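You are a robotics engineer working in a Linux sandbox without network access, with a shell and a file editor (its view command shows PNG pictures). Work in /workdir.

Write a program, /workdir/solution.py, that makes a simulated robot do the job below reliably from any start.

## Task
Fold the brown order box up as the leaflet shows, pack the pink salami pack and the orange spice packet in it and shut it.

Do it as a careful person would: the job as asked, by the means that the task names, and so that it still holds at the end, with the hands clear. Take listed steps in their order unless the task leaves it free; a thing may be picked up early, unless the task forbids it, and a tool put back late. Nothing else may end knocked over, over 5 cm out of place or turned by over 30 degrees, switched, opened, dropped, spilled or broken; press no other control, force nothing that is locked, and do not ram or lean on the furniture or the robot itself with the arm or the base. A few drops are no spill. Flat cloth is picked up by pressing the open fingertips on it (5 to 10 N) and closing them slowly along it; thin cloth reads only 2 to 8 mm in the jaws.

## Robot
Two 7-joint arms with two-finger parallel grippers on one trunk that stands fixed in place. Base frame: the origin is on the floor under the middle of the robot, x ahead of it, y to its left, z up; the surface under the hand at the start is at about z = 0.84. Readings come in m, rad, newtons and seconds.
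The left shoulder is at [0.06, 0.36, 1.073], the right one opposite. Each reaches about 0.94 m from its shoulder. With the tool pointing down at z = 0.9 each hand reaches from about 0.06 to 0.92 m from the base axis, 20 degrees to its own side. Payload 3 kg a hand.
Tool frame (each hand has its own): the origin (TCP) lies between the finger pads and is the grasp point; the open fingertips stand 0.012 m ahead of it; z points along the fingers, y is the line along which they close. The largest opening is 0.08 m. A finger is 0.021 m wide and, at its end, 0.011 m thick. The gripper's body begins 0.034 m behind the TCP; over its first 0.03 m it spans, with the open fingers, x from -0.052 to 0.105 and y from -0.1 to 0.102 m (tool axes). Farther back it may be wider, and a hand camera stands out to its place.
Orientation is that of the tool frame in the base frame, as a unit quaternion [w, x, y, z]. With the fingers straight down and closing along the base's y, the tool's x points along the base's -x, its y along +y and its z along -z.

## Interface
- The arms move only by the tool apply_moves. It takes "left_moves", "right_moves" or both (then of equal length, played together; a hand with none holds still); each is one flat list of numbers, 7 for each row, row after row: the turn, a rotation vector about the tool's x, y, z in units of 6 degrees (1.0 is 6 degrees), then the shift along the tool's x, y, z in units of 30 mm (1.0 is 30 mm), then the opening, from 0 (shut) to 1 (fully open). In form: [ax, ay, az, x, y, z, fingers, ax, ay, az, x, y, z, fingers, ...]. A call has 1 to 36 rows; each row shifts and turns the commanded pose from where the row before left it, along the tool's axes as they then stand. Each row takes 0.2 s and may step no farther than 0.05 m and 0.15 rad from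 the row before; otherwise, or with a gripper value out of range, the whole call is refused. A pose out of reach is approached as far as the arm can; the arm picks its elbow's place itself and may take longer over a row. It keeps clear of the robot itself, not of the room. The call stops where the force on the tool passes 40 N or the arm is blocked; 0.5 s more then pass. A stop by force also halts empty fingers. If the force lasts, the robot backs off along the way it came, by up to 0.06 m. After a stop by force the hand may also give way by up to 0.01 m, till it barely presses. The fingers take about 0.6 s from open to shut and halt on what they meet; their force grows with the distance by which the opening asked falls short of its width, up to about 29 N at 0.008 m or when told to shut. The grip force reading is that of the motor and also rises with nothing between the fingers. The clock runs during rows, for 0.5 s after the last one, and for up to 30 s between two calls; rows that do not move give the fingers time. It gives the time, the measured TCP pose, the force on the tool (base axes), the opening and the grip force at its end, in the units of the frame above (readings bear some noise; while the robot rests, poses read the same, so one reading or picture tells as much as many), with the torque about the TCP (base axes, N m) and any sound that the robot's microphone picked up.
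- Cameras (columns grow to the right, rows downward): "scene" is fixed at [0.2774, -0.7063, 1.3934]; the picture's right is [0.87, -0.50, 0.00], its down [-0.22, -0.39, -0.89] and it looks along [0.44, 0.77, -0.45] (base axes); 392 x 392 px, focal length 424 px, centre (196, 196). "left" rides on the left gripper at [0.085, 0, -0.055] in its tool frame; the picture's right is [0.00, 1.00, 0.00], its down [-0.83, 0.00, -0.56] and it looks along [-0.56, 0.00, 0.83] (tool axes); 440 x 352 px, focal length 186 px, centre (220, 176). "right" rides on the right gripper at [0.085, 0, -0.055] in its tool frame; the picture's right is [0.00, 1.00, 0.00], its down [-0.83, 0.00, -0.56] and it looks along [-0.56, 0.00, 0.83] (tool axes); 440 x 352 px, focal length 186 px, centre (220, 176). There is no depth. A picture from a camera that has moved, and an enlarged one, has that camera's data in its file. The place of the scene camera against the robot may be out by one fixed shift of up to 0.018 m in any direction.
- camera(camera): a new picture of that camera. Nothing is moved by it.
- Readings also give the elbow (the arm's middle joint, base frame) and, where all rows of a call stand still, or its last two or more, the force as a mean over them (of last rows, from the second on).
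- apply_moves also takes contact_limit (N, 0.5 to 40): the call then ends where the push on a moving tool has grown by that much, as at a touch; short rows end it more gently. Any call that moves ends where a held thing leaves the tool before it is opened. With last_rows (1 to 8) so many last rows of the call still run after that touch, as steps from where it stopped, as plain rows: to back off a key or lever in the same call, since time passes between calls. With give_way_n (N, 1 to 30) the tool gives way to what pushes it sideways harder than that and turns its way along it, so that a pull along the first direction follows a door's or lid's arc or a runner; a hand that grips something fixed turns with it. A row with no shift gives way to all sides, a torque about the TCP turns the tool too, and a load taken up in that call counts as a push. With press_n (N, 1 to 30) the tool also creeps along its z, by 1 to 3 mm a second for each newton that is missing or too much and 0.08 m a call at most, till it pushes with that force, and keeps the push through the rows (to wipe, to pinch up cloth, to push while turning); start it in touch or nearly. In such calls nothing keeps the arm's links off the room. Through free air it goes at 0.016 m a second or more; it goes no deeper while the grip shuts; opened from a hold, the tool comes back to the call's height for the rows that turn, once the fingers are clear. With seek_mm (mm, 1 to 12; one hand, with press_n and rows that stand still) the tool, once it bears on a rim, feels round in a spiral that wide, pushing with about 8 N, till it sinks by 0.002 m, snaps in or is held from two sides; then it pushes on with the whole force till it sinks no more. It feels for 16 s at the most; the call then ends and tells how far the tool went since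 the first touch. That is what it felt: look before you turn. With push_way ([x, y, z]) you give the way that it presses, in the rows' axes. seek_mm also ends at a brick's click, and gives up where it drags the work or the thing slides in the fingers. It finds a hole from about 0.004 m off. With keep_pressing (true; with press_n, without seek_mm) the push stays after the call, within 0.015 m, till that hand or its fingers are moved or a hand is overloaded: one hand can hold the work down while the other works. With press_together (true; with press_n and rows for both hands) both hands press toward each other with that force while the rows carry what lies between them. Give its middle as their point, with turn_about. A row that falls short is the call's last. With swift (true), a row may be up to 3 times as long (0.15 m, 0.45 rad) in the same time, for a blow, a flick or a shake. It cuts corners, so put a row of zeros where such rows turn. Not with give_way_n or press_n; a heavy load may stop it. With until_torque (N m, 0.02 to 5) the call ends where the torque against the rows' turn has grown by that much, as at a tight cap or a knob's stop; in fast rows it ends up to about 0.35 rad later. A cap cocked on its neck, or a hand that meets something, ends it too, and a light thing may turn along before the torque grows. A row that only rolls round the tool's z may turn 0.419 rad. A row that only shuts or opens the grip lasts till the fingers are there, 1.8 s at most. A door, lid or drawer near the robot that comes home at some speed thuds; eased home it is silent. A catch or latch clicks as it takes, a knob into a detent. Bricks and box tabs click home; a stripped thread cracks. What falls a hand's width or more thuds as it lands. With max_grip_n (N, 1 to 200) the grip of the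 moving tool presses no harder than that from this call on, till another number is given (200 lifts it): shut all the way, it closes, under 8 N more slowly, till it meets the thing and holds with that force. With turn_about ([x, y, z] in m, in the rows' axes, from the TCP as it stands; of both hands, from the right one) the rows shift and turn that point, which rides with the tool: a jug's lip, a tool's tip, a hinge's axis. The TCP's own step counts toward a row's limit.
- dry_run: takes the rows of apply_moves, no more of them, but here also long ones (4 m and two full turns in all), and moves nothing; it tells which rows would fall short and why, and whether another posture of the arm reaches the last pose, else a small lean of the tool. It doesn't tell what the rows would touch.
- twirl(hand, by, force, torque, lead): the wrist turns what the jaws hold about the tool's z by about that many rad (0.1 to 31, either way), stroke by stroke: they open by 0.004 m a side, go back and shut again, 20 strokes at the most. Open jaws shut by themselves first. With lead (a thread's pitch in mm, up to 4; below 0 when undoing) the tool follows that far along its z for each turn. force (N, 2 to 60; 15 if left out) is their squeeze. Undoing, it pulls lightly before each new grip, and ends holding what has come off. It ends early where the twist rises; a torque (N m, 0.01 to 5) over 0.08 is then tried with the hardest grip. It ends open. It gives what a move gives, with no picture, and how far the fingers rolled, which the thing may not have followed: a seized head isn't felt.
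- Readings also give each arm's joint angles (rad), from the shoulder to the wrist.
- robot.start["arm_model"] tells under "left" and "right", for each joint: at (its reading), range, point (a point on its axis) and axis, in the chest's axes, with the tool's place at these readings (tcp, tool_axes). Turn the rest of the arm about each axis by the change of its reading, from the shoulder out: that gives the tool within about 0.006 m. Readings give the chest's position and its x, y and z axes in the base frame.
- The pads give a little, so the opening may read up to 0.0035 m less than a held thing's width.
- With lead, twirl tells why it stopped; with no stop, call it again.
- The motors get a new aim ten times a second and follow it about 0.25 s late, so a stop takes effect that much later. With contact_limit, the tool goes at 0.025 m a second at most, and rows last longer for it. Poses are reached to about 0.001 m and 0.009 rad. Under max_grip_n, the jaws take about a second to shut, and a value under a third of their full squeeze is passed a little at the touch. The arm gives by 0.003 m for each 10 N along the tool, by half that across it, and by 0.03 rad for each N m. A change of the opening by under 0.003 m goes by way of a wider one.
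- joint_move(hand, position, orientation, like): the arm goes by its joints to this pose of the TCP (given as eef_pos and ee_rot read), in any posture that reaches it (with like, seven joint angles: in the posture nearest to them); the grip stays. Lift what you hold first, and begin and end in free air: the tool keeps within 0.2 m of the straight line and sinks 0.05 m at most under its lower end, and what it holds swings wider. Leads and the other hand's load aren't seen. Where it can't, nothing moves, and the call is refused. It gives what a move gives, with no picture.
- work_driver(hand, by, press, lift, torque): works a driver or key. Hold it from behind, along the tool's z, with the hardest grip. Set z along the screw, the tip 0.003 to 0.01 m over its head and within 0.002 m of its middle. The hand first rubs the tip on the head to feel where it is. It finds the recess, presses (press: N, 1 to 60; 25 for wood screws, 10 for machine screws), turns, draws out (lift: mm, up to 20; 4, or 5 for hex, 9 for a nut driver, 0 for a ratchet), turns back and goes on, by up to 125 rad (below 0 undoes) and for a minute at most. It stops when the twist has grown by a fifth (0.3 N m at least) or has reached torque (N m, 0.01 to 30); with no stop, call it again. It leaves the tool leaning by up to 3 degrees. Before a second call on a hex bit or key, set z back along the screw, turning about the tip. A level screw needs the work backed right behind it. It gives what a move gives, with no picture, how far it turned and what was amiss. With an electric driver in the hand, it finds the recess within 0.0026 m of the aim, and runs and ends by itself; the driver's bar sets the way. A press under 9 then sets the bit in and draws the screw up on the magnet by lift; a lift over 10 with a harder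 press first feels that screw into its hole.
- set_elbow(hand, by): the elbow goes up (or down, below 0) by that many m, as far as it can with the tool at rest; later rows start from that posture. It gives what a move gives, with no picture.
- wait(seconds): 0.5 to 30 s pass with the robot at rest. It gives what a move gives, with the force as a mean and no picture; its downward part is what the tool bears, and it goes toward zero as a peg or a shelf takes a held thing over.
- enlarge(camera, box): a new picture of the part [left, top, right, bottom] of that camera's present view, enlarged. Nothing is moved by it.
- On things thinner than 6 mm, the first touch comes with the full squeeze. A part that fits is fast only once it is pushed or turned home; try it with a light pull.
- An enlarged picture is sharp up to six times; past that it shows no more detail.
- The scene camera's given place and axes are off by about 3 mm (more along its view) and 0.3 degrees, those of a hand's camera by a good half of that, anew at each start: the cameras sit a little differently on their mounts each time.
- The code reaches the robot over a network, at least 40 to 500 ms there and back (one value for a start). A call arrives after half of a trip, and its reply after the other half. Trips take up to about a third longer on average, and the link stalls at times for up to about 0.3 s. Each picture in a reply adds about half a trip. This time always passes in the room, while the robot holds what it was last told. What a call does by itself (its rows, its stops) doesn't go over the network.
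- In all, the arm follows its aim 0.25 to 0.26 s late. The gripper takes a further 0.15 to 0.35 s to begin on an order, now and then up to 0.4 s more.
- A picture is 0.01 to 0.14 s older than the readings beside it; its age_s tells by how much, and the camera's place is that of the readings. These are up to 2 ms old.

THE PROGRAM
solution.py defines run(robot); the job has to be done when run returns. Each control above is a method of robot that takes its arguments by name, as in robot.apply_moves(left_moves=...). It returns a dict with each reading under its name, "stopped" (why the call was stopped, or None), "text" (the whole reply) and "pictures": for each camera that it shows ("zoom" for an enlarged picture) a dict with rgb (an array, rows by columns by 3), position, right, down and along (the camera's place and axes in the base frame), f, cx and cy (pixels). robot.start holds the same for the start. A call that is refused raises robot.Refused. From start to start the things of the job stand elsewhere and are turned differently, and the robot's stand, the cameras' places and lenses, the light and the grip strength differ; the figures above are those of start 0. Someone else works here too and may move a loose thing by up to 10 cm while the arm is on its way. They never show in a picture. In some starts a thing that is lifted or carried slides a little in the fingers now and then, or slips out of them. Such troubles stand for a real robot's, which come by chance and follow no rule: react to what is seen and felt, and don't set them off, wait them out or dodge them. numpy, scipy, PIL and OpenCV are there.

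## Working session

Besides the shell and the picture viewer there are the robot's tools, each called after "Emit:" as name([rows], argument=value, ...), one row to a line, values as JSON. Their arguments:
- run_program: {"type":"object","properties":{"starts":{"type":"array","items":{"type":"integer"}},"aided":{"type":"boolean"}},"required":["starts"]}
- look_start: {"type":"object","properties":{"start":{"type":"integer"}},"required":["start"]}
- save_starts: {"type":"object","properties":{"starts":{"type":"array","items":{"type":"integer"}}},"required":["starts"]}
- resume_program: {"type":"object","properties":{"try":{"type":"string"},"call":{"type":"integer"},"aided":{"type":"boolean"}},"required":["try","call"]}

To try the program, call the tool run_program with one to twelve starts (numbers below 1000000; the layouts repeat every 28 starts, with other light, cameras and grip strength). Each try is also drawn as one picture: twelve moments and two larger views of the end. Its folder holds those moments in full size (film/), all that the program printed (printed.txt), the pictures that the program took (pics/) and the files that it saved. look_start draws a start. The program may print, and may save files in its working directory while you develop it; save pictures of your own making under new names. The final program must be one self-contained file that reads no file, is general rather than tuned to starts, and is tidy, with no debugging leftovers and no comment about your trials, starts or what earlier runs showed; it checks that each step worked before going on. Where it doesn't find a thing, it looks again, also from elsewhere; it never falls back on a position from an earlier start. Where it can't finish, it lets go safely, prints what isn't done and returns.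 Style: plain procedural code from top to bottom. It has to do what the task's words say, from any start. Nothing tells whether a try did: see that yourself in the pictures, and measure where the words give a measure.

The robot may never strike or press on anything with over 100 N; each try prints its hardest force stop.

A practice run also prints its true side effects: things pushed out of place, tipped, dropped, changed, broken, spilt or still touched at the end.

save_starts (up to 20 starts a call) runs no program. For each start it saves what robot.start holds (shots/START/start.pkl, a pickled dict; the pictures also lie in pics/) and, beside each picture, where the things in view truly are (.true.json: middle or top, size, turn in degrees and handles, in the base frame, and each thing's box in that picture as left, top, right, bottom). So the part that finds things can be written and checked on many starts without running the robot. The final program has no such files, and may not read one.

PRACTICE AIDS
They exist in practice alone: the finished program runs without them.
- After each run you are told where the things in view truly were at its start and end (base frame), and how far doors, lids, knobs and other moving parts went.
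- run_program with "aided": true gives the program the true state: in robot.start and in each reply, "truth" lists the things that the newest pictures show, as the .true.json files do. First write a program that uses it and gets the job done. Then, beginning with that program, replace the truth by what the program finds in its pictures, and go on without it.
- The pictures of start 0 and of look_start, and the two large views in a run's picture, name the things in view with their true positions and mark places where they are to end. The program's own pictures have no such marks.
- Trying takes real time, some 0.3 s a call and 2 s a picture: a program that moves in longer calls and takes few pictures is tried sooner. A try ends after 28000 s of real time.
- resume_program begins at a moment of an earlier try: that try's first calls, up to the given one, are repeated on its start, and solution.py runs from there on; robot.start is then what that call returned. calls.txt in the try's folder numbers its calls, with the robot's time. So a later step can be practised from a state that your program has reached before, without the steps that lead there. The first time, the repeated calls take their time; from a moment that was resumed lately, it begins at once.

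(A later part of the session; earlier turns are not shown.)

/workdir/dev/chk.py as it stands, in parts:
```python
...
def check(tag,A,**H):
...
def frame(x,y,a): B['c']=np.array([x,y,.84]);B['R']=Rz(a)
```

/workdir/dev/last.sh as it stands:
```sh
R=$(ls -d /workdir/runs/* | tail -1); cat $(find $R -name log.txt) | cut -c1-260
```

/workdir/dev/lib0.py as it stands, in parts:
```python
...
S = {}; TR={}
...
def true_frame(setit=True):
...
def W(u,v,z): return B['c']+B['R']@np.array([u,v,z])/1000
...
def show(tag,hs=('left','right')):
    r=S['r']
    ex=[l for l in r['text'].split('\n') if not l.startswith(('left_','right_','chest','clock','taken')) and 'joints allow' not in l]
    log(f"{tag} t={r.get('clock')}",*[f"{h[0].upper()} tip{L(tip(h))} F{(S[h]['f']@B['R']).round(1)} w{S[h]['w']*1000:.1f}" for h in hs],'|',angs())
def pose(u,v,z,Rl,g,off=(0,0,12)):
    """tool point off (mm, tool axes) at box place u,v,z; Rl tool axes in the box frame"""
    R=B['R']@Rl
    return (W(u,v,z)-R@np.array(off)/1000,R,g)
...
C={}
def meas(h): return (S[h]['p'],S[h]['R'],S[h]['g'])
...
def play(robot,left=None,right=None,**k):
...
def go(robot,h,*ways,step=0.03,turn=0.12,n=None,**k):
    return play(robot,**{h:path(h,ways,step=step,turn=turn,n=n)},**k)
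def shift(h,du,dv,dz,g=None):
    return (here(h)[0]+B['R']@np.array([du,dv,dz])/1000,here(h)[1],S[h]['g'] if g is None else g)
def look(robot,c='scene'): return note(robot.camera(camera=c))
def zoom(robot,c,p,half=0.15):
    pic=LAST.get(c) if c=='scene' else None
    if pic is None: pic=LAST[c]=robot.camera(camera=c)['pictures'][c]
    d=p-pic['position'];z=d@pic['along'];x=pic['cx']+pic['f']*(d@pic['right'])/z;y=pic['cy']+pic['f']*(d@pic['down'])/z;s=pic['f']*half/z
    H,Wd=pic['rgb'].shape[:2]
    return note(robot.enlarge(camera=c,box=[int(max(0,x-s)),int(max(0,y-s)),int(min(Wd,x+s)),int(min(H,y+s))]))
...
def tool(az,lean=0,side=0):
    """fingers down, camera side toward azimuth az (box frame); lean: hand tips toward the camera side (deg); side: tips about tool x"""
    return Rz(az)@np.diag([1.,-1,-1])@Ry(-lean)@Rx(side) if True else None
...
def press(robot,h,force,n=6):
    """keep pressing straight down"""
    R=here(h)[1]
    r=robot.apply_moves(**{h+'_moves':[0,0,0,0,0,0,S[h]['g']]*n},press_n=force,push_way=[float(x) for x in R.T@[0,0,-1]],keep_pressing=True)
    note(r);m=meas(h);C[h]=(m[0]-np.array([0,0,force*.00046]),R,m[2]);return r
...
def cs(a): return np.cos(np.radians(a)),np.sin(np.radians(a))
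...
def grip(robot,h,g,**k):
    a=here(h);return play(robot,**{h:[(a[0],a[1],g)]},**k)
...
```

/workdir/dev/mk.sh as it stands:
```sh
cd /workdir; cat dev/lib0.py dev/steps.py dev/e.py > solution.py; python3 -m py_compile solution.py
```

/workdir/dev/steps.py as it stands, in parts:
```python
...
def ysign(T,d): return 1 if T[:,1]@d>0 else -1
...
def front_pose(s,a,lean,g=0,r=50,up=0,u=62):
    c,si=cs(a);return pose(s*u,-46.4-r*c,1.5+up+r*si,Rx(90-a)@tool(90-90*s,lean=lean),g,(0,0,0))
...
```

```bash
cd /workdir; sh dev/last.sh | cut -c1-220
```

```text
start t=None L tip[-57.7 -48.   31.7] F[-0.5 -0.1 11.8] w2.6 R tip[168.4 -20.1  70.5] F[-0.1 -0.8  1. ] w48.4 | BW=51 FW=88 LBE=-1 LFE=-8 LWT=1 RBE=69 RFE=85 | box [0.  0.4 2. ] yaw -89.0 tilt 0
   err [ 0.3  0.2 -0.3] [ 0.  -0.1 -0. ]
   err [-0.9  0.2 -0.2] [ 0.1 -0.1 -0. ]
   err [-0.3  0.4  0.4] [ 0.  -0.1 -0. ]
edge 210.8 t=167.0 R tip[224.8 -23.7   0.9] F[1.6 0.2 0. ] w0.2 | BW=51 FW=88 LBE=-1 LFE=-8 LWT=1 RFE=85 | box [0.  0.4 2. ] yaw -88.0 tilt 0
edge 210.6 t=169.0 R tip[224.6 -23.7   0.8] F[5.6 0.1 0.7] w0.2 | BW=51 FW=88 LBE=-1 LFE=-8 LWT=1 RFE=85 | box [-1.   0.4  2. ] yaw -88.0 tilt 0
  12 t=None R tip[222.4 -23.7  19.4] F[5.4 0.3 0.7] w0.2 | BW=51 FW=88 LBE=-1 LFE=-8 LWT=1 RFE=85 RIW=6 ROW=2 RWT=6 | box [-1.   0.4  2. ] yaw -88.0 tilt 0
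  28 t=None R tip[214.5 -23.8  39.9] F[3.1 1.  1.6] w0.2 | BW=51 FW=88 LBE=-1 LFE=-8 LWT=1 RBE=69 RFE=85 RIW=14 ROW=4 RWT=14 | box [-1.   0.4  2. ] yaw -88.0 tilt 0
  45 t=None R tip[201.5 -23.8  54.9] F[2.5 0.2 1.9] w0.2 | BW=51 FW=88 LBE=-1 LFE=-8 LWT=1 RBE=69 RFE=85 RIW=16 ROW=4 RWT=32 | box [-1.   0.4  2. ] yaw -88.0 tilt 0
let go t=None R tip[229.6 -25.   33.3] F[-0.2 -0.2 -0.2] w0.2 | BW=51 FW=88 LBE=-1 LFE=-8 LWT=1 RFE=85 RIW=2 RWT=12 | box [-1.   0.4  2. ] yaw -88.0 tilt 0
behind t=None R tip[176.4 -22.2  20.9] F[ 0.2 -0.1  1.2] w79.7 | BW=51 FW=88 LBE=-1 LFE=-8 LWT=1 RBE=69 RFE=85 RIW=2 RWT=12 | box [0.  0.4 2. ] yaw -88.0 tilt 0
  40 t=None R tip[142.9 -22.4  79.3] F[0.9 0.8 1. ] w79.7 | BW=52 FW=88 LBE=-1 LFE=-8 LWT=1 RBE=69 RFE=85 RIW=13 ROW=16 RWT=30 | box [0.  0.4 2. ] yaw -88.0 tilt 0
  90 t=None R tip[ 65.1 -21.1 118.3] F[1.2 0.5 0.2] w39.9 | BW=52 FW=88 LBE=-1 LFE=-8 LWT=1 RBE=80 RFE=88 RIW=10 ROW=77 RWT=26 | box [0.  0.4 2. ] yaw -88.0 tilt 0
  130 t=None R tip[ 37.9 -21.6 106.4] F[0.6 0.3 0.3] w40.1 | BW=52 FW=88 LBE=-1 LFE=-8 LWT=1 RBE=90 RFE=90 RIW=12 ROW=90 RWT=31 | box [0.  0.4 2. ] yaw -88.0 tilt 0
  170 t=None R tip[ 21.3 -21.6  79.8] F[ 1.  -0.4  0.7] w40.1 | BW=52 FW=88 LBE=-1 LFE=-8 LWT=1 L=3 RBE=90 RFE=90 RIW=13 ROW=90 RWT=71 | box [0.  0.4 2. ] yaw -88.0 tilt 0
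let go t=None R tip[140.2 -22.2 106.7] F[-0.2 -0.3  0.3] w40.1 | BW=52 FW=88 LBE=-1 LFE=-8 LWT=1 RBE=69 RFE=85 RIW=3 ROW=46 RWT=34 | box [0.  0.4 2. ] yaw -88.0 tilt 0
 roll t=None R tip[ 75.4 -15.   54.5] F[0.5 1.2 3.7] w31.7 | BW=52 FW=88 LBE=-1 LFE=-8 LWT=1 RBE=93 RFE=90 RIW=32 ROW=90 RWT=86 | box [0.  0.4 2. ] yaw -89.0 tilt 0
 down t=None R tip[ 78.8 -15.   26.9] F[0.8 0.9 0.4] w24.4 | BW=52 FW=88 LBE=-1 LFE=-8 LWT=1 RBE=90 RFE=89 RIW=75 ROW=89 RWT=85 | box [0.  0.4 2. ] yaw -88.0 tilt 0
squeezed t=None L tip[-57.8 -48.6  31.2] F[-1.5 -0.5 13.1] w2.6 R tip[ 85.1 -15.6  27.2] F[ 3.3 -1.3  3.2] w8.7 | BW=53 FW=88 LBE=-1 LFE=-8 LWT=1 RBE=90 RFE=90 RIW=112 ROW=90 RWT=68 | box [-0.  -0.6  1. ] yaw -88.0 tilt 
38.9
   q right [0.38, 0.6, 0.4, 1.81, -0.53, 0.7, 1.08] elbow [0]
L open t=None L tip[-59.  -48.3  32. ] F[-0.6  0.   0.4] w48.2 R tip[ 83.7 -15.2  27.3] F[ 1.1 -0.7  3. ] w8.7 | BW=53 FW=88 LBE=-1 LFE=-8 LWT=1 RBE=90 RFE=90 RIW=112 ROW=90 RWT=68 | box [-2.   0.4  2. ] yaw -89.0 tilt 0
L up t=None L tip[-117.3  -48.7  216.7] F[-0.1 -0.2  0.1] w48.2 | BW=53 FW=88 LBE=-1 LFE=-8 L=3 RBE=90 RFE=90 RIW=112 ROW=90 RWT=68 | box [-2.   0.4  1. ] yaw -89.0 tilt 0
behind t=None L tip[-40.4 164.6 150.9] F[-1.4 -0.4  0.5] w48.2 | BW=53 FW=88 LBE=-1 L=3 RBE=90 RFE=90 RIW=112 ROW=90 RWT=68 TF=1 | box [-2.   1.4  2. ] yaw -89.0 tilt 0
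   q left [-0.11, 0.51, 0.29, 1.59, 0.25, 1.02, -1.54] elbow [0]
  70 t=None L tip[-40.9  92.3 175.7] F[ 0.9 -0.1 -0.4] w48.3 | BW=66 FW=88 LBE=-1 L=6 RBE=90 RFE=90 RIW=112 ROW=90 RWT=68 TF=1 | box [-2.   0.4  2. ] yaw -89.0 tilt 0
  85 t=None L tip[-41.   40.2 187.9] F[-0.3  1.4 -0.6] w48.4 | BW=76 FW=88 LBE=-1 L=13 RBE=90 RFE=90 RIW=112 ROW=90 RWT=68 TF=2 | box [-2.   0.4  2. ] yaw -89.0 tilt 0
  90 t=None L tip[-41.   22.4 189.1] F[ 0.4  0.5 -0.3] w48.3 | BW=84 FW=88 LBE=-1 L=10 RBE=90 RFE=90 RIW=112 ROW=90 RWT=68 TF=3 | box [-2.   0.4  2. ] yaw -89.0 tilt 0
  93 t=None L tip[-40.7  11.7 189. ] F[-0.1  1.1 -0.7] w48.3 | BW=88 FW=88 LBE=-1 L=9 RBE=90 RFE=90 RIW=112 ROW=90 RWT=68 TF=3 | box [-2.   0.4  2. ] yaw -89.0 tilt 0
eased t=None R tip[ 83.3 -15.5  27.3] F[-0.1 -0.1  3.1] w9.1 | BW=88 FW=88 LBE=-1 L=9 RBE=90 RFE=90 RIW=112 ROW=90 RWT=68 TF=3 | box [-2.   0.4  2. ] yaw -89.0 tilt 0
   !! ['heard: click']
press 12 t=None R tip[ 83.  -15.2  24.8] F[ 2.2 -2.2 10. ] w9.5 | BW=89 FW=86 LBE=-1 L=7 RBE=89 RFE=89 RIW=100 ROW=90 RWT=80 TF=2 | box [-2.   0.4  1. ] yaw -89.0 tilt 0
press 20 t=None R tip[ 82.4 -14.7  22. ] F[ 4.1 -2.7 17.7] w9.8 | BW=89 FW=86 LBE=-1 L=7 RBE=89 RFE=89 RIW=99 ROW=90 RWT=80 TF=2 | box [-2.   0.4  1. ] yaw -89.0 tilt 0
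press 30 t=None R tip[ 82.3 -14.5  21.1] F[ 5.9 -5.6 28.5] w9.8 | BW=89 FW=86 LBE=-1 L=7 RBE=89 RFE=89 RIW=98 ROW=90 RWT=81 TF=2 | box [-3.   0.5  1. ] yaw -89.0 tilt 0
```

```bash
cd /workdir
cat dev/chk.py; cat dev/arm.py; tail -1 runs/047_start14/calls.txt
```

```text
from arm import *
exec(open('/workdir/dev/lib0.py').read())
import cv2
def poly(pts,step=4):
    pts=np.array(pts,float);lo,hi=pts.min(0),pts.max(0)
    g=np.stack(np.meshgrid(np.arange(lo[0],hi[0],step),np.arange(lo[1],hi[1],step)),-1).reshape(-1,2)
    g=[p for p in g if cv2.pointPolygonTest(pts.astype('f4'),tuple(p),False)>0]
    for a,b in zip(pts,np.roll(pts,-1,0)): g+=list(np.linspace(a,b,int(np.linalg.norm(b-a)/2)+2))
    g=np.array(g);return np.c_[g,np.full(len(g),1.5)]
rect=lambda u0,u1,v0,v1:[(u0,v0),(u1,v0),(u1,v1),(u0,v1)]
EAR=[(85,49.5),(124,49.5),(127.5,53),(127.5,88.5),(102,103.5),(85,104.5)]
WING=[(77,109),(90,112),(100,117),(110,125),(120,136),(128,147),(128,172),(77,190)]
PAN={'base':(None,None,None,poly(rect(-88,88,-46,46))),
 'FW':('base',(0,-46.4),(-1,0),poly(rect(-85,85,-107.5,-46.4))),'BW':('base',(0,46.4),(1,0),poly(rect(-85,85,46.4,107.3))),
 'LID':('BW',(0,107.3),(1,0),poly(rect(-77,77,107.3,197))),'TF':('LID',(0,197),(1,0),poly([(-72,197),(72,197),(72,232),(66,245),(52,251),(-52,251),(-66,245),(-72,232)]))}
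for n,s_ in (('L',-1),('R',1)):
    m=lambda P,t=1:poly([(s_*u,t*v) for u,v in P])
    PAN[n+'FE']=('FW',(s_*84.9,0),(0,-s_),m(EAR,-1));PAN[n+'BE']=('BW',(s_*84.9,0),(0,-s_),m(EAR));PAN[n+'LW']=('LID',(s_*77,0),(0,-s_),m(WING))
    PAN[n+'OW']=('base',(s_*88.3,0),(0,-s_),m(rect(88.3,149.3,-48,48)));PAN[n+'WT']=(n+'OW',(s_*149.3,0),(0,-s_),m(rect(149.3,156.1,-44,44)));PAN[n+'IW']=(n+'WT',(s_*156.1,0),(0,-s_),m(rect(156.1,216,-43,43)))
def card(A):
    T={};out={}
    for n,(par,pv,ax,P) in PAN.items():
        if par is None: R,t=np.eye(3),np.zeros(3)
        else:
            r=Rot.from_rotvec(np.r_[ax,0]*np.radians(A.get(n,0))).as_matrix();p=np.r_[pv,1.5];R0,t0=T[par];R,t=R0@r,t0+R0@(p-r@p)
        T[n]=(R,t);out[n]=P@R.T+t
    return out
def parts(g):
    w=g*40;o={'body':(-22,22,-102,102,46,120),'bulge':(-31,31,-35,35,70,120),'block':(-52,-30,-25,25,52,95),'cam':(72,110,-15,15,60,97),'stalk':(30,80,-5,5,78,110),'wrist':(-44,44,-44,44,120,280)}
    for s_,n in ((1,'+'),(-1,'-')):
        f=lambda a,b:tuple(sorted((s_*(w+a),s_*(w+b))))
        o['pad'+n]=(-9,9,*f(0,14),0,19);o['mid'+n]=(-10,10,*f(8,21),19,31);o['up'+n]=(-10,10,*f(13,26),31,46)
    return o
def local(P,ps):
    q=(P-L(ps[0]))@(B['R'].T@ps[1]);return np.c_[q[:,:2],12-q[:,2]]
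def bdist(q,b):
    b=np.array(b).reshape(3,2);d=np.maximum(b[:,0]-q,q-b[:,1]);return (np.linalg.norm(np.maximum(d,0),axis=1)+np.minimum(d.max(1),0)).min()
def surf(ps):
    o={}
    for n,b in parts(ps[2]).items():
        g=np.stack(np.meshgrid(*[np.linspace(b[2*i],b[2*i+1],int((b[2*i+1]-b[2*i])/9)+2) for i in range(3)]),-1).reshape(-1,3)
        o[n]=np.c_[g[:,:2],12-g[:,2]]@(B['R'].T@ps[1]).T+L(ps[0])
    return o
def near(ps,pts,lim=10,skip=()):
    out=[]
    for n,P in pts.items():
        q=local(P,ps)
        d=sorted((bdist(q,b),k) for k,b in parts(ps[2]).items())
        out+=[(round(x),k,n) for x,k in d[:2] if x<lim and n not in skip]
    return ' '.join(f'{k}/{n}={x}' for x,k,n in sorted(out)[:6])
Q={h:AM[h]['at'] for h in AM}
def check(tag,A,**H):
    s=tag+': ';pts=card(A)
    for h,ps in H.items():
        q=AM[h]['at'];p0,R0,_,_=fk(h,q)
        for b in line((p0,R0,0),ps,step=0.05,turn=0.2): q,e=ik(h,b[0],b[1],q,8)
        q,e=ik(h,ps[0],ps[1],q);Q[h]=q
        low=min((P[:,2].min(),k) for k,P in surf(ps).items() if k[:3] not in('pad','mid'))
        s+=f"{h[0].upper()}[{'OK' if e<1e-3 else 'FAR%.0f'%(e*1000)} j4={q[3]:.2f} low {low[1]} {low[0]:.0f} | {near(ps,pts)}] "
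    if len(H)==2: s+='arms %.0f hands %s'%(gap(Q['left'],Q['right'])[0],near(H['left'],surf(H['right']),30)[:40])
    print(s)
def frame(x,y,a): B['c']=np.array([x,y,.84]);B['R']=Rz(a)
import numpy as np,pickle
from scipy.spatial.transform import Rotation as Rot
s=pickle.load(open('/workdir/shots/14/start.pkl','rb'));AM=s['arm_model'];CH=np.array(s['chest position'])
def fk(h,q):
    m=AM[h];R=np.eye(3);t=CH.copy();P=[];A=[]
    for i in range(7):
        p=np.array(m['point'][i]);a=np.array(m['axis'][i]);a=a/np.linalg.norm(a)
        P.append(R@p+t);A.append(R@a)
        r=Rot.from_rotvec(a*(q[i]-m['at'][i])).as_matrix()
        t=t+R@(p-r@p);R=R@r
    return R@np.array(m['tcp'])+t,R@np.array(m['tool_axes']).T,np.array(P),np.array(A)
def ik(h,p,R,q0,it=60):
    q=np.array(q0,float);lim=np.array(AM[h]['range'])
    for k in range(it):
        tp,tR,P,A=fk(h,q)
        e=np.r_[p-tp,0.3*Rot.from_matrix(R@tR.T).as_rotvec()]
        if np.linalg.norm(e)<2e-4: break
        J=np.r_[np.cross(A,tp-P).T,0.3*A.T]
        n=np.linalg.norm(e); e=e*min(1,0.05/n)
        q=np.clip(q+J.T@np.linalg.solve(J@J.T+1e-4*np.eye(6),e),lim[:,0],lim[:,1])
    tp,tR,P,A=fk(h,q)
    return q,np.linalg.norm(np.r_[p-tp,0.3*Rot.from_matrix(R@tR.T).as_rotvec()])
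def spheres(h,q):
    tp,tR,P,A=fk(h,q);out=[]
    f=A[4]*np.sign(A[4]@(P[4]-P[3]));b=A[5]*(1 if h=='right' else -1);z=tR[:,2]
    def cap(a,c,r,name):
        for t in np.linspace(0,1,max(2,int(np.linalg.norm(c-a)/0.015))): out.append((*(a+(c-a)*t),r,name))
    cap(P[3]-.06*A[3],P[3]+.06*A[3],.06,4);cap(P[4]-.31*f,P[4]-.21*f,.06,5)
    cap(P[4]-.2*f+.07*b,P[4]-.04*f+.08*b,.03,5.5);cap(P[4]+.07*b,P[4]+.071*b,.05,5.7)
    cap(P[4]-.01*b,P[4]+.05*b,.05,6);cap(tp-.26*z,tp-.14*z,.045,7)
    return np.array(out)
def gap(ql,qr):
    a=spheres('left',ql);b=spheres('right',qr)
    d=np.linalg.norm(a[:,None,:3]-b[None,:,:3],axis=2)-a[:,None,3]-b[None,:,3]
    i,j=np.unravel_index(d.argmin(),d.shape);return d[i,j]*1000,a[i,4],b[j,4]
202 226.8 s camera
```

View /workdir/runs/047_start14/film.png

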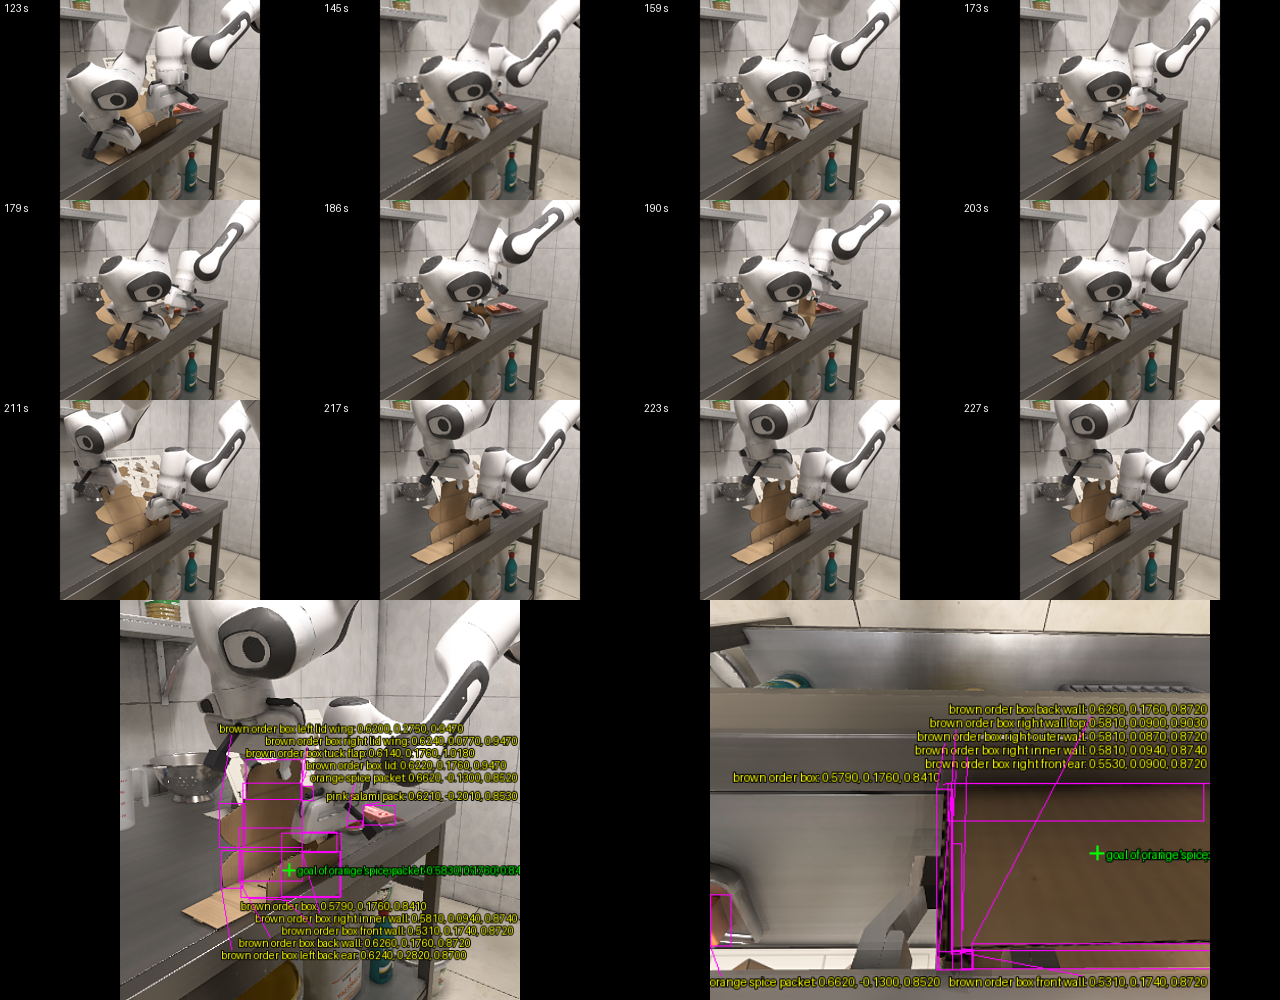

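```bash
cd /workdir/dev; sed -i 's/j4={q\[3\]:.2f}/j4={q[3]:.2f} j6={q[5]:.2f}/' chk.py; cat > t.py <<'E'
from chk import *
exec(open('/workdir/dev/steps.py').read())
s=-1
def corner(e,b,yaw,lean,gap=0,g=1):
    T=tool(-90+s*yaw,lean=lean); out=42.6*cs(e)[1]
    return pose(s*(84.9+42.6*cs(e)[0]),46.4+42*cs(b)[0]-out*cs(b)[1],1.5+42*cs(b)[1]+out*cs(b)[0],T,g,(3,(14+40*g+gap)*ysign(T,[-s,0,0]),4))
for yaw in (-90,-60):
  frame(.60,.19,yaw); print(yaw)
  base=dict(FW=85,BW=83,LID=3,ROW=90,RWT=90,RIW=90,RFE=90,RBE=90)
  RH=front_pose(1,85,30,u=55)
  for w in ((0,83,45,28,10),(0,83,45,28,-2),(12,88,42,28,-2),(30,88,25,25,-2),(55,86,5,22,0)):
    check(str(w),{**base,'BW':w[1],'LBE':w[0]},left=corner(*w),right=RH)
  T=tool(-90,lean=22); tl=cs(83)[0]/cs(83)[1]
  St=lambda a,d,z=36:pose(s*a,44.9+z*tl-d,z,T,.8,(-9,(32+14)*ysign(T,[-s,0,0]),12))
  for a,d,e in ((92,14,70),(75,11,130),(60,8,160)): check(str(a),{**base,'LBE':e},left=St(a,d),right=RH)
E
python3 t.py
```

```text
-90
(0, 83, 45, 28, 10): L[OK j4=2.06 j6=0.44 low cam 39 | body/LLW=5 pad-/LBE=10] R[OK j4=1.94 j6=0.26 low cam 37 | pad+/FW=0 pad-/FW=0 body/RLW=6 body/LID=7 body/ROW=8 body/RWT=8] arms 189 hands 
(0, 83, 45, 28, -2): L[OK j4=2.09 j6=0.42 low cam 39 | pad-/LBE=-2 body/LLW=5 mid-/LBE=9] R[OK j4=1.94 j6=0.26 low cam 37 | pad+/FW=0 pad-/FW=0 body/RLW=6 body/LID=7 body/ROW=8 body/RWT=8] arms 179 hands 
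(12, 88, 42, 28, -2): L[OK j4=2.15 j6=0.38 low cam 39 | pad-/LBE=-2 body/LLW=7 mid-/LBE=9] R[OK j4=1.94 j6=0.26 low cam 37 | body/RLW=-1 body/LID=0 pad+/FW=0 pad-/FW=0 body/ROW=8 body/RWT=8] arms 174 hands 
(30, 88, 25, 25, -2): L[OK j4=2.28 j6=0.19 low cam 46 | pad-/LBE=-2 mid-/LBE=9] R[OK j4=1.94 j6=0.26 low cam 37 | body/RLW=-1 body/LID=0 pad+/FW=0 pad-/FW=0 body/ROW=8 body/RWT=8] arms 138 hands 
(55, 86, 5, 22, 0): L[OK j4=2.43 j6=0.07 low cam 54 | pad-/LBE=0 block/LLW=7 mid-/LBE=9] R[OK j4=1.94 j6=0.26 low cam 37 | pad+/FW=0 pad-/FW=0 body/RLW=2 body/LID=3 body/ROW=8 body/RWT=8] arms 126 hands 
92: L[OK j4=2.42 j6=0.06 low cam 47 | pad-/LBE=-5 mid-/LBE=-2 block/LLW=1] R[OK j4=1.94 j6=0.26 low cam 37 | pad+/FW=0 pad-/FW=0 body/RLW=6 body/LID=7 body/ROW=8 body/RWT=8] arms 125 hands 
75: L[OK j4=2.40 j6=0.07 low cam 47 | block/LLW=-2 mid-/LBE=1 pad-/LBE=2 cam/LFE=9] R[OK j4=1.94 j6=0.26 low cam 37 | pad+/FW=0 pad-/FW=0 body/RLW=6 body/LID=7 body/ROW=8 body/RWT=8] arms 118 hands 
60: L[OK j4=2.38 j6=0.09 low cam 47 | block/LLW=-3 pad-/LBE=1 block/LID=4 cam/LFE=5 mid-/LBE=7 cam/FW=8] R[OK j4=1.94 j6=0.26 low cam 37 | pad+/FW=0 pad-/FW=0 body/RLW=6 body/LID=7 body/ROW=8 body/RWT=8] arms 111 hands 
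-60
(0, 83, 45, 28, 10): L[OK j4=2.40 j6=0.07 low cam 39 | body/LLW=5 pad-/LBE=10] R[OK j4=1.68 j6=0.72 low cam 37 | pad+/FW=0 pad-/FW=0 body/RLW=6 body/LID=7 body/ROW=8 body/RWT=8] arms 158 hands 
(0, 83, 45, 28, -2): L[OK j4=2.41 j6=0.05 low cam 39 | pad-/LBE=-2 body/LLW=5 mid-/LBE=9] R[OK j4=1.68 j6=0.72 low cam 37 | pad+/FW=0 pad-/FW=0 body/RLW=6 body/LID=7 body/ROW=8 body/RWT=8] arms 146 hands 
(12, 88, 42, 28, -2): L[OK j4=2.44 j6=0.00 low cam 39 | pad-/LBE=-2 body/LLW=7 mid-/LBE=9] R[OK j4=1.68 j6=0.72 low cam 37 | body/RLW=-1 body/LID=0 pad+/FW=0 pad-/FW=0 body/ROW=8 body/RWT=8] arms 136 hands 
(30, 88, 25, 25, -2): L[OK j4=2.63 j6=-0.08 low cam 46 | pad-/LBE=-2 mid-/LBE=9] R[OK j4=1.68 j6=0.72 low cam 37 | body/RLW=-1 body/LID=0 pad+/FW=0 pad-/FW=0 body/ROW=8 body/RWT=8] arms 215 hands 
(55, 86, 5, 22, 0): L[OK j4=2.60 j6=0.19 low cam 54 | pad-/LBE=0 block/LLW=7 mid-/LBE=9] R[OK j4=1.68 j6=0.72 low cam 37 | pad+/FW=0 pad-/FW=0 body/RLW=2 body/LID=3 body/ROW=8 body/RWT=8] arms 168 hands 
92: L[OK j4=2.53 j6=0.27 low cam 47 | pad-/LBE=-5 mid-/LBE=-2 block/LLW=1] R[OK j4=1.68 j6=0.72 low cam 37 | pad+/FW=0 pad-/FW=0 body/RLW=6 body/LID=7 body/ROW=8 body/RWT=8] arms 136 hands 
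75: L[OK j4=2.49 j6=0.29 low cam 47 | block/LLW=-2 mid-/LBE=1 pad-/LBE=2 cam/LFE=9] R[OK j4=1.68 j6=0.72 low cam 37 | pad+/FW=0 pad-/FW=0 body/RLW=6 body/LID=7 body/ROW=8 body/RWT=8] arms 121 hands 
60: L[OK j4=2.46 j6=0.31 low cam 47 | block/LLW=-3 pad-/LBE=1 block/LID=4 cam/LFE=5 mid-/LBE=7 cam/FW=8] R[OK j4=1.68 j6=0.72 low cam 37 | pad+/FW=0 pad-/FW=0 body/RLW=6 body/LID=7 body/ROW=8 body/RWT=8] arms 108 hands 
```

```bash
cd /workdir; cat > dev/e.py <<'E'
def main(robot):
    look(robot); true_frame()
    S['left']['g']=.6; S['right']['g']=0; show('start')
    play(robot,right=[meas('right')]*3,max_grip_n=200); press(robot,'right',12); look(robot); show('grip')
    T=tool(180,lean=20); sy=ysign(T,[0,-1,0])
    Q=lambda a,r=125,g=.6:pose(-45,52+r*cs(a)[0],62+r*cs(a)[1]+2,T,g,(0,40*g*sy,12))
    go(robot,'left',Q(100),step=.01)
    for a0,a in ((100,80),(80,65),(65,50),(50,30),(30,10),(10,-5),(-5,30),(30,70)):
        play(robot,left=[Q(t) for t in np.linspace(a0,a,7)]); look(robot); show('  %d'%a,['left'])
    go(robot,'left',shift('left',-150,-60,30)); look(robot); show('off')
    C['right']=meas('right'); go(robot,'right',shift('right',0,0,0)); grip(robot,'right',.4); go(robot,'right',shift('right',0,0,80)); look(robot); show('R off')
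    zoom(robot,'scene',W(0,0,50))
E
sh dev/mk.sh
```

```text
(no output)
```

Emit:
resume_program(try="047_start14", call=202, aided=true)

```text
start 14: the program ran to its end; ended at 254 s after 29 calls; force stops 0; side effects: none; picture: runs/048_start14/film.png
truly, at the start (base frame, m): brown order box middle [0.607, 0.181, 0.841], turned -86.0 degrees; pink salami pack middle [0.621, -0.201, 0.853], turned -22.0 degrees; brown order box inside top [0.611, 0.181, 0.843], turned -86.0 degrees; orange spice packet middle [0.662, -0.13, 0.852], turned -31.0 degrees; small steel tray middle [0.639, -0.165, 0.846], turned -26.0 degrees; brown order box right inner wall middle [0.619, -0.004, 0.841], turned to -0.0 degrees (shut 90.0, open 0.0); brown order box right wall top middle [0.617, 0.028, 0.841], turned to -0.0 degrees (shut 90.0, open 0.0); brown order box right front ear middle [0.539, 0.071, 0.841], turned to -0.0 degrees (shut 90.0, open 0.0); brown order box left front ear middle [0.525, 0.281, 0.841], turned to -0.0 degrees (shut 90.0, open 0.0); brown order box right outer wall middle [0.615, 0.062, 0.841], turned to -0.0 degrees (shut 90.0, open 0.0); brown order box left outer wall middle [0.599, 0.3, 0.841], turned to -0.0 degrees (shut 90.0, open 0.0); brown order box front wall middle [0.531, 0.176, 0.841], turned to 0.0 degrees (shut 90.0, open 0.0); brown order box left wall top middle [0.597, 0.334, 0.841], turned to -0.0 degrees (shut 90.0, open 0.0); brown order box left inner wall middle [0.595, 0.366, 0.841], turned to -0.0 degrees (shut 90.0, open 0.0); brown order box right back ear middle [0.689, 0.081, 0.841], turned to 0.0 degrees (shut 90.0, open 0.0); brown order box left back ear middle [0.676, 0.291, 0.841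], turned to 0.0 degrees (shut 90.0, open 0.0)
truly, at the end (base frame, m): brown order box middle [0.58, 0.176, 0.841], turned -89.0 degrees; pink salami pack middle [0.621, -0.201, 0.853], turned -22.0 degrees; brown order box inside top [0.584, 0.176, 0.843], turned -89.0 degrees; orange spice packet middle [0.662, -0.13, 0.852], turned -31.0 degrees; brown order box right wall top middle [0.582, 0.091, 0.903], turned to 80.9 degrees (shut 90.0, open 0.0); brown order box right front ear middle [0.553, 0.09, 0.872], turned to 89.3 degrees (shut 90.0, open 0.0); brown order box right inner wall middle [0.582, 0.095, 0.874], turned to 98.4 degrees (shut 90.0, open 0.0); brown order box right outer wall middle [0.582, 0.087, 0.872], turned to 89.5 degrees (shut 90.0, open 0.0); brown order box right back ear middle [0.614, 0.091, 0.874], turned to 89.3 degrees (shut 90.0, open 0.0); brown order box right lid wing middle [0.676, 0.079, 0.927], turned to 0.0 degrees (shut 90.0, open 0.0); brown order box front wall middle [0.531, 0.175, 0.872], turned to 85.0 degrees (shut 90.0, open 0.0); brown order box back wall middle [0.632, 0.177, 0.872], turned to 79.8 degrees (shut 90.0, open 0.0); brown order box lid middle [0.674, 0.178, 0.927], turned to -45.1 degrees (shut 90.0, open 0.0); brown order box left lid wing middle [0.672, 0.277, 0.927], turned to 0.2 degrees (shut 90.0, open 0.0); brown order box tuck flap middle [0.734, 0.179, 0.967], turned to -1.5 degrees (shut 90.0, open 0.0); brown order box left front ear middle [0.527, 0.28, 0.87], turned to -7.7 degrees (shut 90.0, open 0.0)
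truly, parts that move: brown order box right inner wall turns from 90 (shut) to 0 (open) degrees: -0 at the start, -0 to 112.3 on the way, 98.4 at the end; brown order box right wall top turns from 90 (shut) to 0 (open) degrees: -0 at the start, -0 to 85.2 on the way, 80.9 at the end; brown order box right front ear turns from 90 (shut) to 0 (open) degrees: -0 at the start, -0 to 90 on the way, 89.3 at the end; brown order box left front ear turns from 90 (shut) to 0 (open) degrees: -0 at the start, -8 to -0 on the way, -7.7 at the end; brown order box right outer wall turns from 90 (shut) to 0 (open) degrees: -0 at the start, -0.1 to 90.4 on the way, 89.5 at the end; brown order box left outer wall turns from 90 (shut) to 0 (open) degrees: -0 at the start, -0 to 0.6 on the way, 0.6 at the end; brown order box front wall turns from 90 (shut) to 0 (open) degrees: 0 at the start, 0 to 87.8 on the way, 85 at the end; brown order box left wall top turns from 90 (shut) to 0 (open) degrees: -0 at the start, -0 to 1 on the way, 0.9 at the end
```

```bash
cd /workdir; sh dev/last.sh | cut -c1-220
```

```text
start t=None L tip[-38.    9.9 189.7] F[ 0.4  0.8 -0.3] w47.7 R tip[ 84.8 -15.9  21. ] F[ 5.9 -7.1 31.6] w9.9 | BW=89 FW=87 LBE=-1 L=7 RBE=89 RFE=89 RIW=99 ROW=90 RWT=80 TF=2 | box [-0.2  0.1  1. ] yaw -89.0 tilt 0
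grip t=None L tip[-38.1  10.3 189.4] F[0.1 0.1 0. ] w47.9 R tip[ 84.9 -15.6  21. ] F[ 2.  -0.5 14.4] w9.0 | BW=89 FW=87 LBE=-1 L=6 RBE=89 RFE=89 RIW=99 ROW=90 RWT=82 TF=2 | box [-0.2  0.1  2. ] yaw -89.0 tilt 0
  80 t=None L tip[-44.7  97.1 186.8] F[-0.2 -0.9 -0.3] w48.2 | BW=89 FW=86 LBE=-1 L=-11 RBE=89 RFE=89 RIW=99 ROW=90 RWT=82 TF=-2 | box [-0.2  0.1  1. ] yaw -89.0 tilt 0
  65 t=None L tip[-44.8 127.7 177.2] F[-0.  -0.5  1.5] w48.1 | BW=80 FW=86 LBE=-1 L=-13 RBE=89 RFE=89 RIW=99 ROW=90 RWT=82 TF=-2 | box [-0.2  0.1  1. ] yaw -89.0 tilt 0
  50 t=None L tip[-44.7 155.5 160.1] F[-1.2 -1.5  2.4] w48.1 | BW=80 FW=86 LBE=-1 L=-28 RBE=89 RFE=89 RIW=99 ROW=90 RWT=82 TF=-3 | box [-0.2  1.1  1. ] yaw -89.0 tilt 0
  30 t=None L tip[-45.4 183.5 126.4] F[-0.4 -1.   1. ] w48.1 | BW=80 FW=86 LBE=-1 L=-48 RBE=89 RFE=89 RIW=99 ROW=90 RWT=82 TF=-3 | box [-0.2  0.1  1. ] yaw -89.0 tilt 0
  10 t=None L tip[-44.8 198.8  85.3] F[-1.6 -0.9  0.9] w48.1 | BW=80 FW=86 LBE=-1 L=-70 RBE=89 RFE=89 RIW=99 ROW=90 RWT=82 TF=-3 | box [-0.2  0.1  1. ] yaw -89.0 tilt 0
  -5 t=None L tip[-44.9 200.   51.6] F[-0.7 -0.5  1.1] w48.0 | BW=80 FW=86 LBE=-1 L=-87 RBE=89 RFE=89 RIW=99 ROW=90 RWT=82 TF=-3 | box [-0.2  0.1  1. ] yaw -89.0 tilt 0
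  30 t=None L tip[-44.6 184.  124.9] F[0.  0.3 0.9] w48.0 | BW=80 FW=86 LBE=-1 L=-50 RBE=89 RFE=89 RIW=99 ROW=90 RWT=82 TF=-2 | box [-0.2  0.1  2. ] yaw -89.0 tilt 0
  70 t=None L tip[-45.  119.  179.4] F[ 0.7 -0.6 -0.1] w48.0 | BW=80 FW=86 LBE=-1 L=-45 RBE=89 RFE=89 RIW=99 ROW=90 RWT=82 TF=-2 | box [-0.2  0.1  2. ] yaw -89.0 tilt 0
off t=None L tip[-193.7   58.8  210.5] F[ 0.5 -0.   0.1] w48.0 R tip[ 84.5 -15.6  21.1] F[-0.6  0.7  9.8] w8.9 | BW=80 FW=86 LBE=-1 LFE=-8 L=-45 RBE=89 RFE=89 RIW=99 ROW=90 RWT=82 | box [-0.2  0.1  2. ] yaw -89.0 tilt 0
R off t=None L tip[-193.4   59.3  210.1] F[-0.4  0.1 -0.2] w48.0 R tip[ 85.4 -17.8  96.3] F[ 0.1 -0.1 -0.5] w32.0 | BW=80 FW=85 LFE=-8 L=-45 RBE=89 RFE=89 RIW=98 ROW=90 RWT=81 TF=-2 | box [-0.2  0.1  1. ] yaw -89.0 tilt 
```

```bash
cd /workdir/dev
cat > t.py <<'E'
from chk import *
exec(open('/workdir/dev/steps.py').read())
s=-1
frame(.58,.176,-89)
base=dict(FW=85,BW=80,LID=-45,ROW=90,RWT=90,RIW=90,RFE=90,RBE=90)
RH=front_pose(1,85,25,u=55)
for lean in (0,8,15):
  T=tool(-90,lean=lean); print('lean',lean)
  Bk=lambda a,v,z=28,g=1:pose(s*a,v,z,T,g,(-9,(40*g+11)*ysign(T,[-s,0,0]),12))
  for a,v,e,bw in ((140,78,0,80),(112,78,0,80),(112,70,0,80),(112,60,20,90),(106,42,60,90),(62,42,160,80)):
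    check(str((a,v)),{**base,'LBE':e,'BW':bw},left=Bk(a,v),right=RH)
E
python3 t.py | sed 's/R\[OK.*arms/arms/'
```

```text
lean 0
(140, 78): L[OK j4=2.09 j6=0.67 low up+ 59 | body/LLW=-7 mid-/LBE=7 up-/LLW=7] arms 154 hands 
(112, 78): L[OK j4=2.09 j6=0.67 low up+ 59 | body/LLW=-7 body/LID=-6 up-/LLW=-6 mid-/LBE=3 up-/LBE=3] arms 132 hands 
(112, 70): L[OK j4=2.12 j6=0.66 low up+ 59 | mid-/LBE=-5 up-/LLW=-4 body/LID=-3 body/LLW=-3 pad-/LBE=-2] arms 130 hands 
(112, 60): L[OK j4=2.15 j6=0.65 low up+ 59 | body/LID=-7 body/LLW=-7 up-/LLW=-4 up-/LBE=0 mid-/LBE=1] arms 129 hands 
(106, 42): L[OK j4=2.22 j6=0.62 low up+ 59 | mid-/LBE=-1 up-/LBE=0 body/LID=2 body/LLW=2 block/LLW=4 up-/BW=7] arms 124 hands 
(62, 42): L[OK j4=2.20 j6=0.63 low up+ 59 | block/LLW=-1 mid-/LBE=0 pad-/LBE=0 pad-/BW=9] arms 91 hands 
lean 8
(140, 78): L[OK j4=2.20 j6=0.46 low up+ 56 | body/LLW=-3 mid-/LBE=4 up-/LLW=10] arms 147 hands 
(112, 78): L[OK j4=2.20 j6=0.46 low up+ 56 | up-/LLW=-4 body/LID=-3 body/LLW=-3 up-/LBE=-2 mid-/LBE=-1 body/BW=10] arms 126 hands 
(112, 70): L[OK j4=2.23 j6=0.45 low up+ 56 | mid-/LBE=-5 pad-/LBE=-3 up-/LLW=-1 body/LID=0 body/LLW=0] arms 126 hands 
(112, 60): L[OK j4=2.26 j6=0.43 low up+ 56 | body/LID=-3 body/LLW=-3 up-/LBE=-2 up-/LLW=-2 mid-/LBE=-1] arms 126 hands 
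(106, 42): L[OK j4=2.33 j6=0.41 low up+ 56 | mid-/LBE=-3 up-/LBE=-1 block/LLW=4 body/LID=8 body/LLW=8 up-/BW=10] arms 124 hands 
(62, 42): L[OK j4=2.31 j6=0.42 low up+ 56 | pad-/LBE=0 mid-/LBE=2 block/LLW=8 pad-/BW=9] arms 94 hands 
lean 15
(140, 78): L[OK j4=2.29 j6=0.26 low up+ 53 | body/LLW=0 mid-/LBE=3 up-/LBE=8 body/BW=9] arms 144 hands 
(112, 78): L[OK j4=2.28 j6=0.27 low up+ 53 | up-/LBE=-3 up-/LLW=-3 mid-/LBE=-2 body/LID=0 body/LLW=0 body/BW=8] arms 126 hands 
(112, 70): L[OK j4=2.31 j6=0.26 low up+ 53 | mid-/LBE=-4 pad-/LBE=-3 up-/LLW=3 body/LID=4 body/LLW=4] arms 127 hands 
(112, 60): L[OK j4=2.35 j6=0.24 low up+ 53 | mid-/LBE=-4 up-/LBE=-4 body/LID=0 body/LLW=0 up-/LLW=2 body/BW=9] arms 129 hands 
(106, 42): L[OK j4=2.41 j6=0.22 low up+ 53 | mid-/LBE=-3 up-/LBE=-1 block/LLW=6] arms 130 hands 
(62, 42): L[OK j4=2.39 j6=0.23 low up+ 53 | pad-/LBE=1 mid-/LBE=4 cam/LFE=6 pad-/BW=9] arms 105 hands 
```

```bash
cd /workdir/dev; cat > t.py <<'E'
from chk import *
exec(open('/workdir/dev/steps.py').read())
s=-1
frame(.58,.176,-89)
base=dict(FW=85,BW=80,LID=-45,ROW=90,RWT=90,RIW=90,RFE=90,RBE=90)
RH=front_pose(1,85,25,u=55)
def corner(e,b,yaw,lean,gap=0,g=1):
    T=tool(-90+s*yaw,lean=lean); out=42.6*cs(e)[1]
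    return pose(s*(84.9+42.6*cs(e)[0]),46.4+42*cs(b)[0]-out*cs(b)[1],1.5+42*cs(b)[1]+out*cs(b)[0],T,g,(3,(14+40*g+gap)*ysign(T,[-s,0,0]),4))
for w in ((0,80,45,28,10),(0,80,45,20,10),(0,80,45,20,-2),(12,88,42,20,-2),(30,90,25,14,-2),(55,88,5,8,0)):
    check(str(w),{**base,'BW':w[1],'LBE':w[0]},left=corner(*w),right=RH)
T=tool(-90,lean=8); tl=cs(80)[0]/cs(80)[1]
St=lambda a,d,z=36:pose(s*a,44.9+z*tl-d,z,T,.8,(-9,(32+14)*ysign(T,[-s,0,0]),12))
for a,d,e in ((92,14,70),(75,11,130),(60,8,160)): check(str(a),{**base,'LBE':e},left=St(a,d),right=RH)
E
python3 t.py
```

```text
(0, 80, 45, 28, 10): L[OK j4=2.14 j6=0.40 low cam 39 | pad-/LBE=10] R[OK j4=2.00 j6=0.30 low cam 47 | pad+/FW=0 pad-/FW=0 mid-/RIW=10 mid-/RWT=10 up-/RIW=10 up-/RWT=10] arms 179 hands 
(0, 80, 45, 20, 10): L[OK j4=2.12 j6=0.43 low cam 55 | block/LLW=5 pad-/LBE=10] R[OK j4=2.00 j6=0.30 low cam 47 | pad+/FW=0 pad-/FW=0 mid-/RIW=10 mid-/RWT=10 up-/RIW=10 up-/RWT=10] arms 160 hands 
(0, 80, 45, 20, -2): L[OK j4=2.15 j6=0.42 low cam 55 | pad-/LBE=-2 block/LLW=5 mid-/LBE=7] R[OK j4=2.00 j6=0.30 low cam 47 | pad+/FW=0 pad-/FW=0 mid-/RIW=10 mid-/RWT=10 up-/RIW=10 up-/RWT=10] arms 151 hands 
(12, 88, 42, 20, -2): L[OK j4=2.22 j6=0.38 low cam 56 | pad-/LBE=-2 block/LLW=2 mid-/LBE=7] R[OK j4=2.00 j6=0.30 low cam 47 | pad+/FW=0 pad-/FW=0 mid-/RIW=10 mid-/RWT=10 up-/RIW=10 up-/RWT=10] arms 145 hands 
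(30, 90, 25, 14, -2): L[OK j4=2.32 j6=0.34 low up+ 64 | pad-/LBE=-2 mid-/LBE=5 block/LLW=6] R[OK j4=2.00 j6=0.30 low cam 47 | pad+/FW=0 pad-/FW=0 mid-/RIW=10 mid-/RWT=10 up-/RIW=10 up-/RWT=10] arms 131 hands 
(55, 88, 5, 8, 0): L[OK j4=2.37 j6=0.42 low up+ 66 | pad-/LBE=0 mid-/LBE=5] R[OK j4=2.00 j6=0.30 low cam 47 | pad+/FW=0 pad-/FW=0 mid-/RIW=10 mid-/RWT=10 up-/RIW=10 up-/RWT=10] arms 132 hands 
92: L[OK j4=2.34 j6=0.43 low up+ 64 | mid-/LBE=-3 pad-/LBE=-3] R[OK j4=2.00 j6=0.30 low cam 47 | pad+/FW=0 pad-/FW=0 mid-/RIW=10 mid-/RWT=10 up-/RIW=10 up-/RWT=10] arms 113 hands 
75: L[OK j4=2.32 j6=0.43 low up+ 64 | mid-/LBE=-1 pad-/LBE=2] R[OK j4=2.00 j6=0.30 low cam 47 | pad+/FW=0 pad-/FW=0 mid-/RIW=10 mid-/RWT=10 up-/RIW=10 up-/RWT=10] arms 101 hands 
60: L[OK j4=2.30 j6=0.44 low up+ 64 | pad-/LBE=1 mid-/LBE=4 pad-/BW=9] R[OK j4=2.00 j6=0.30 low cam 47 | pad+/FW=0 pad-/FW=0 mid-/RIW=10 mid-/RWT=10 up-/RIW=10 up-/RWT=10] arms 91 hands 
```

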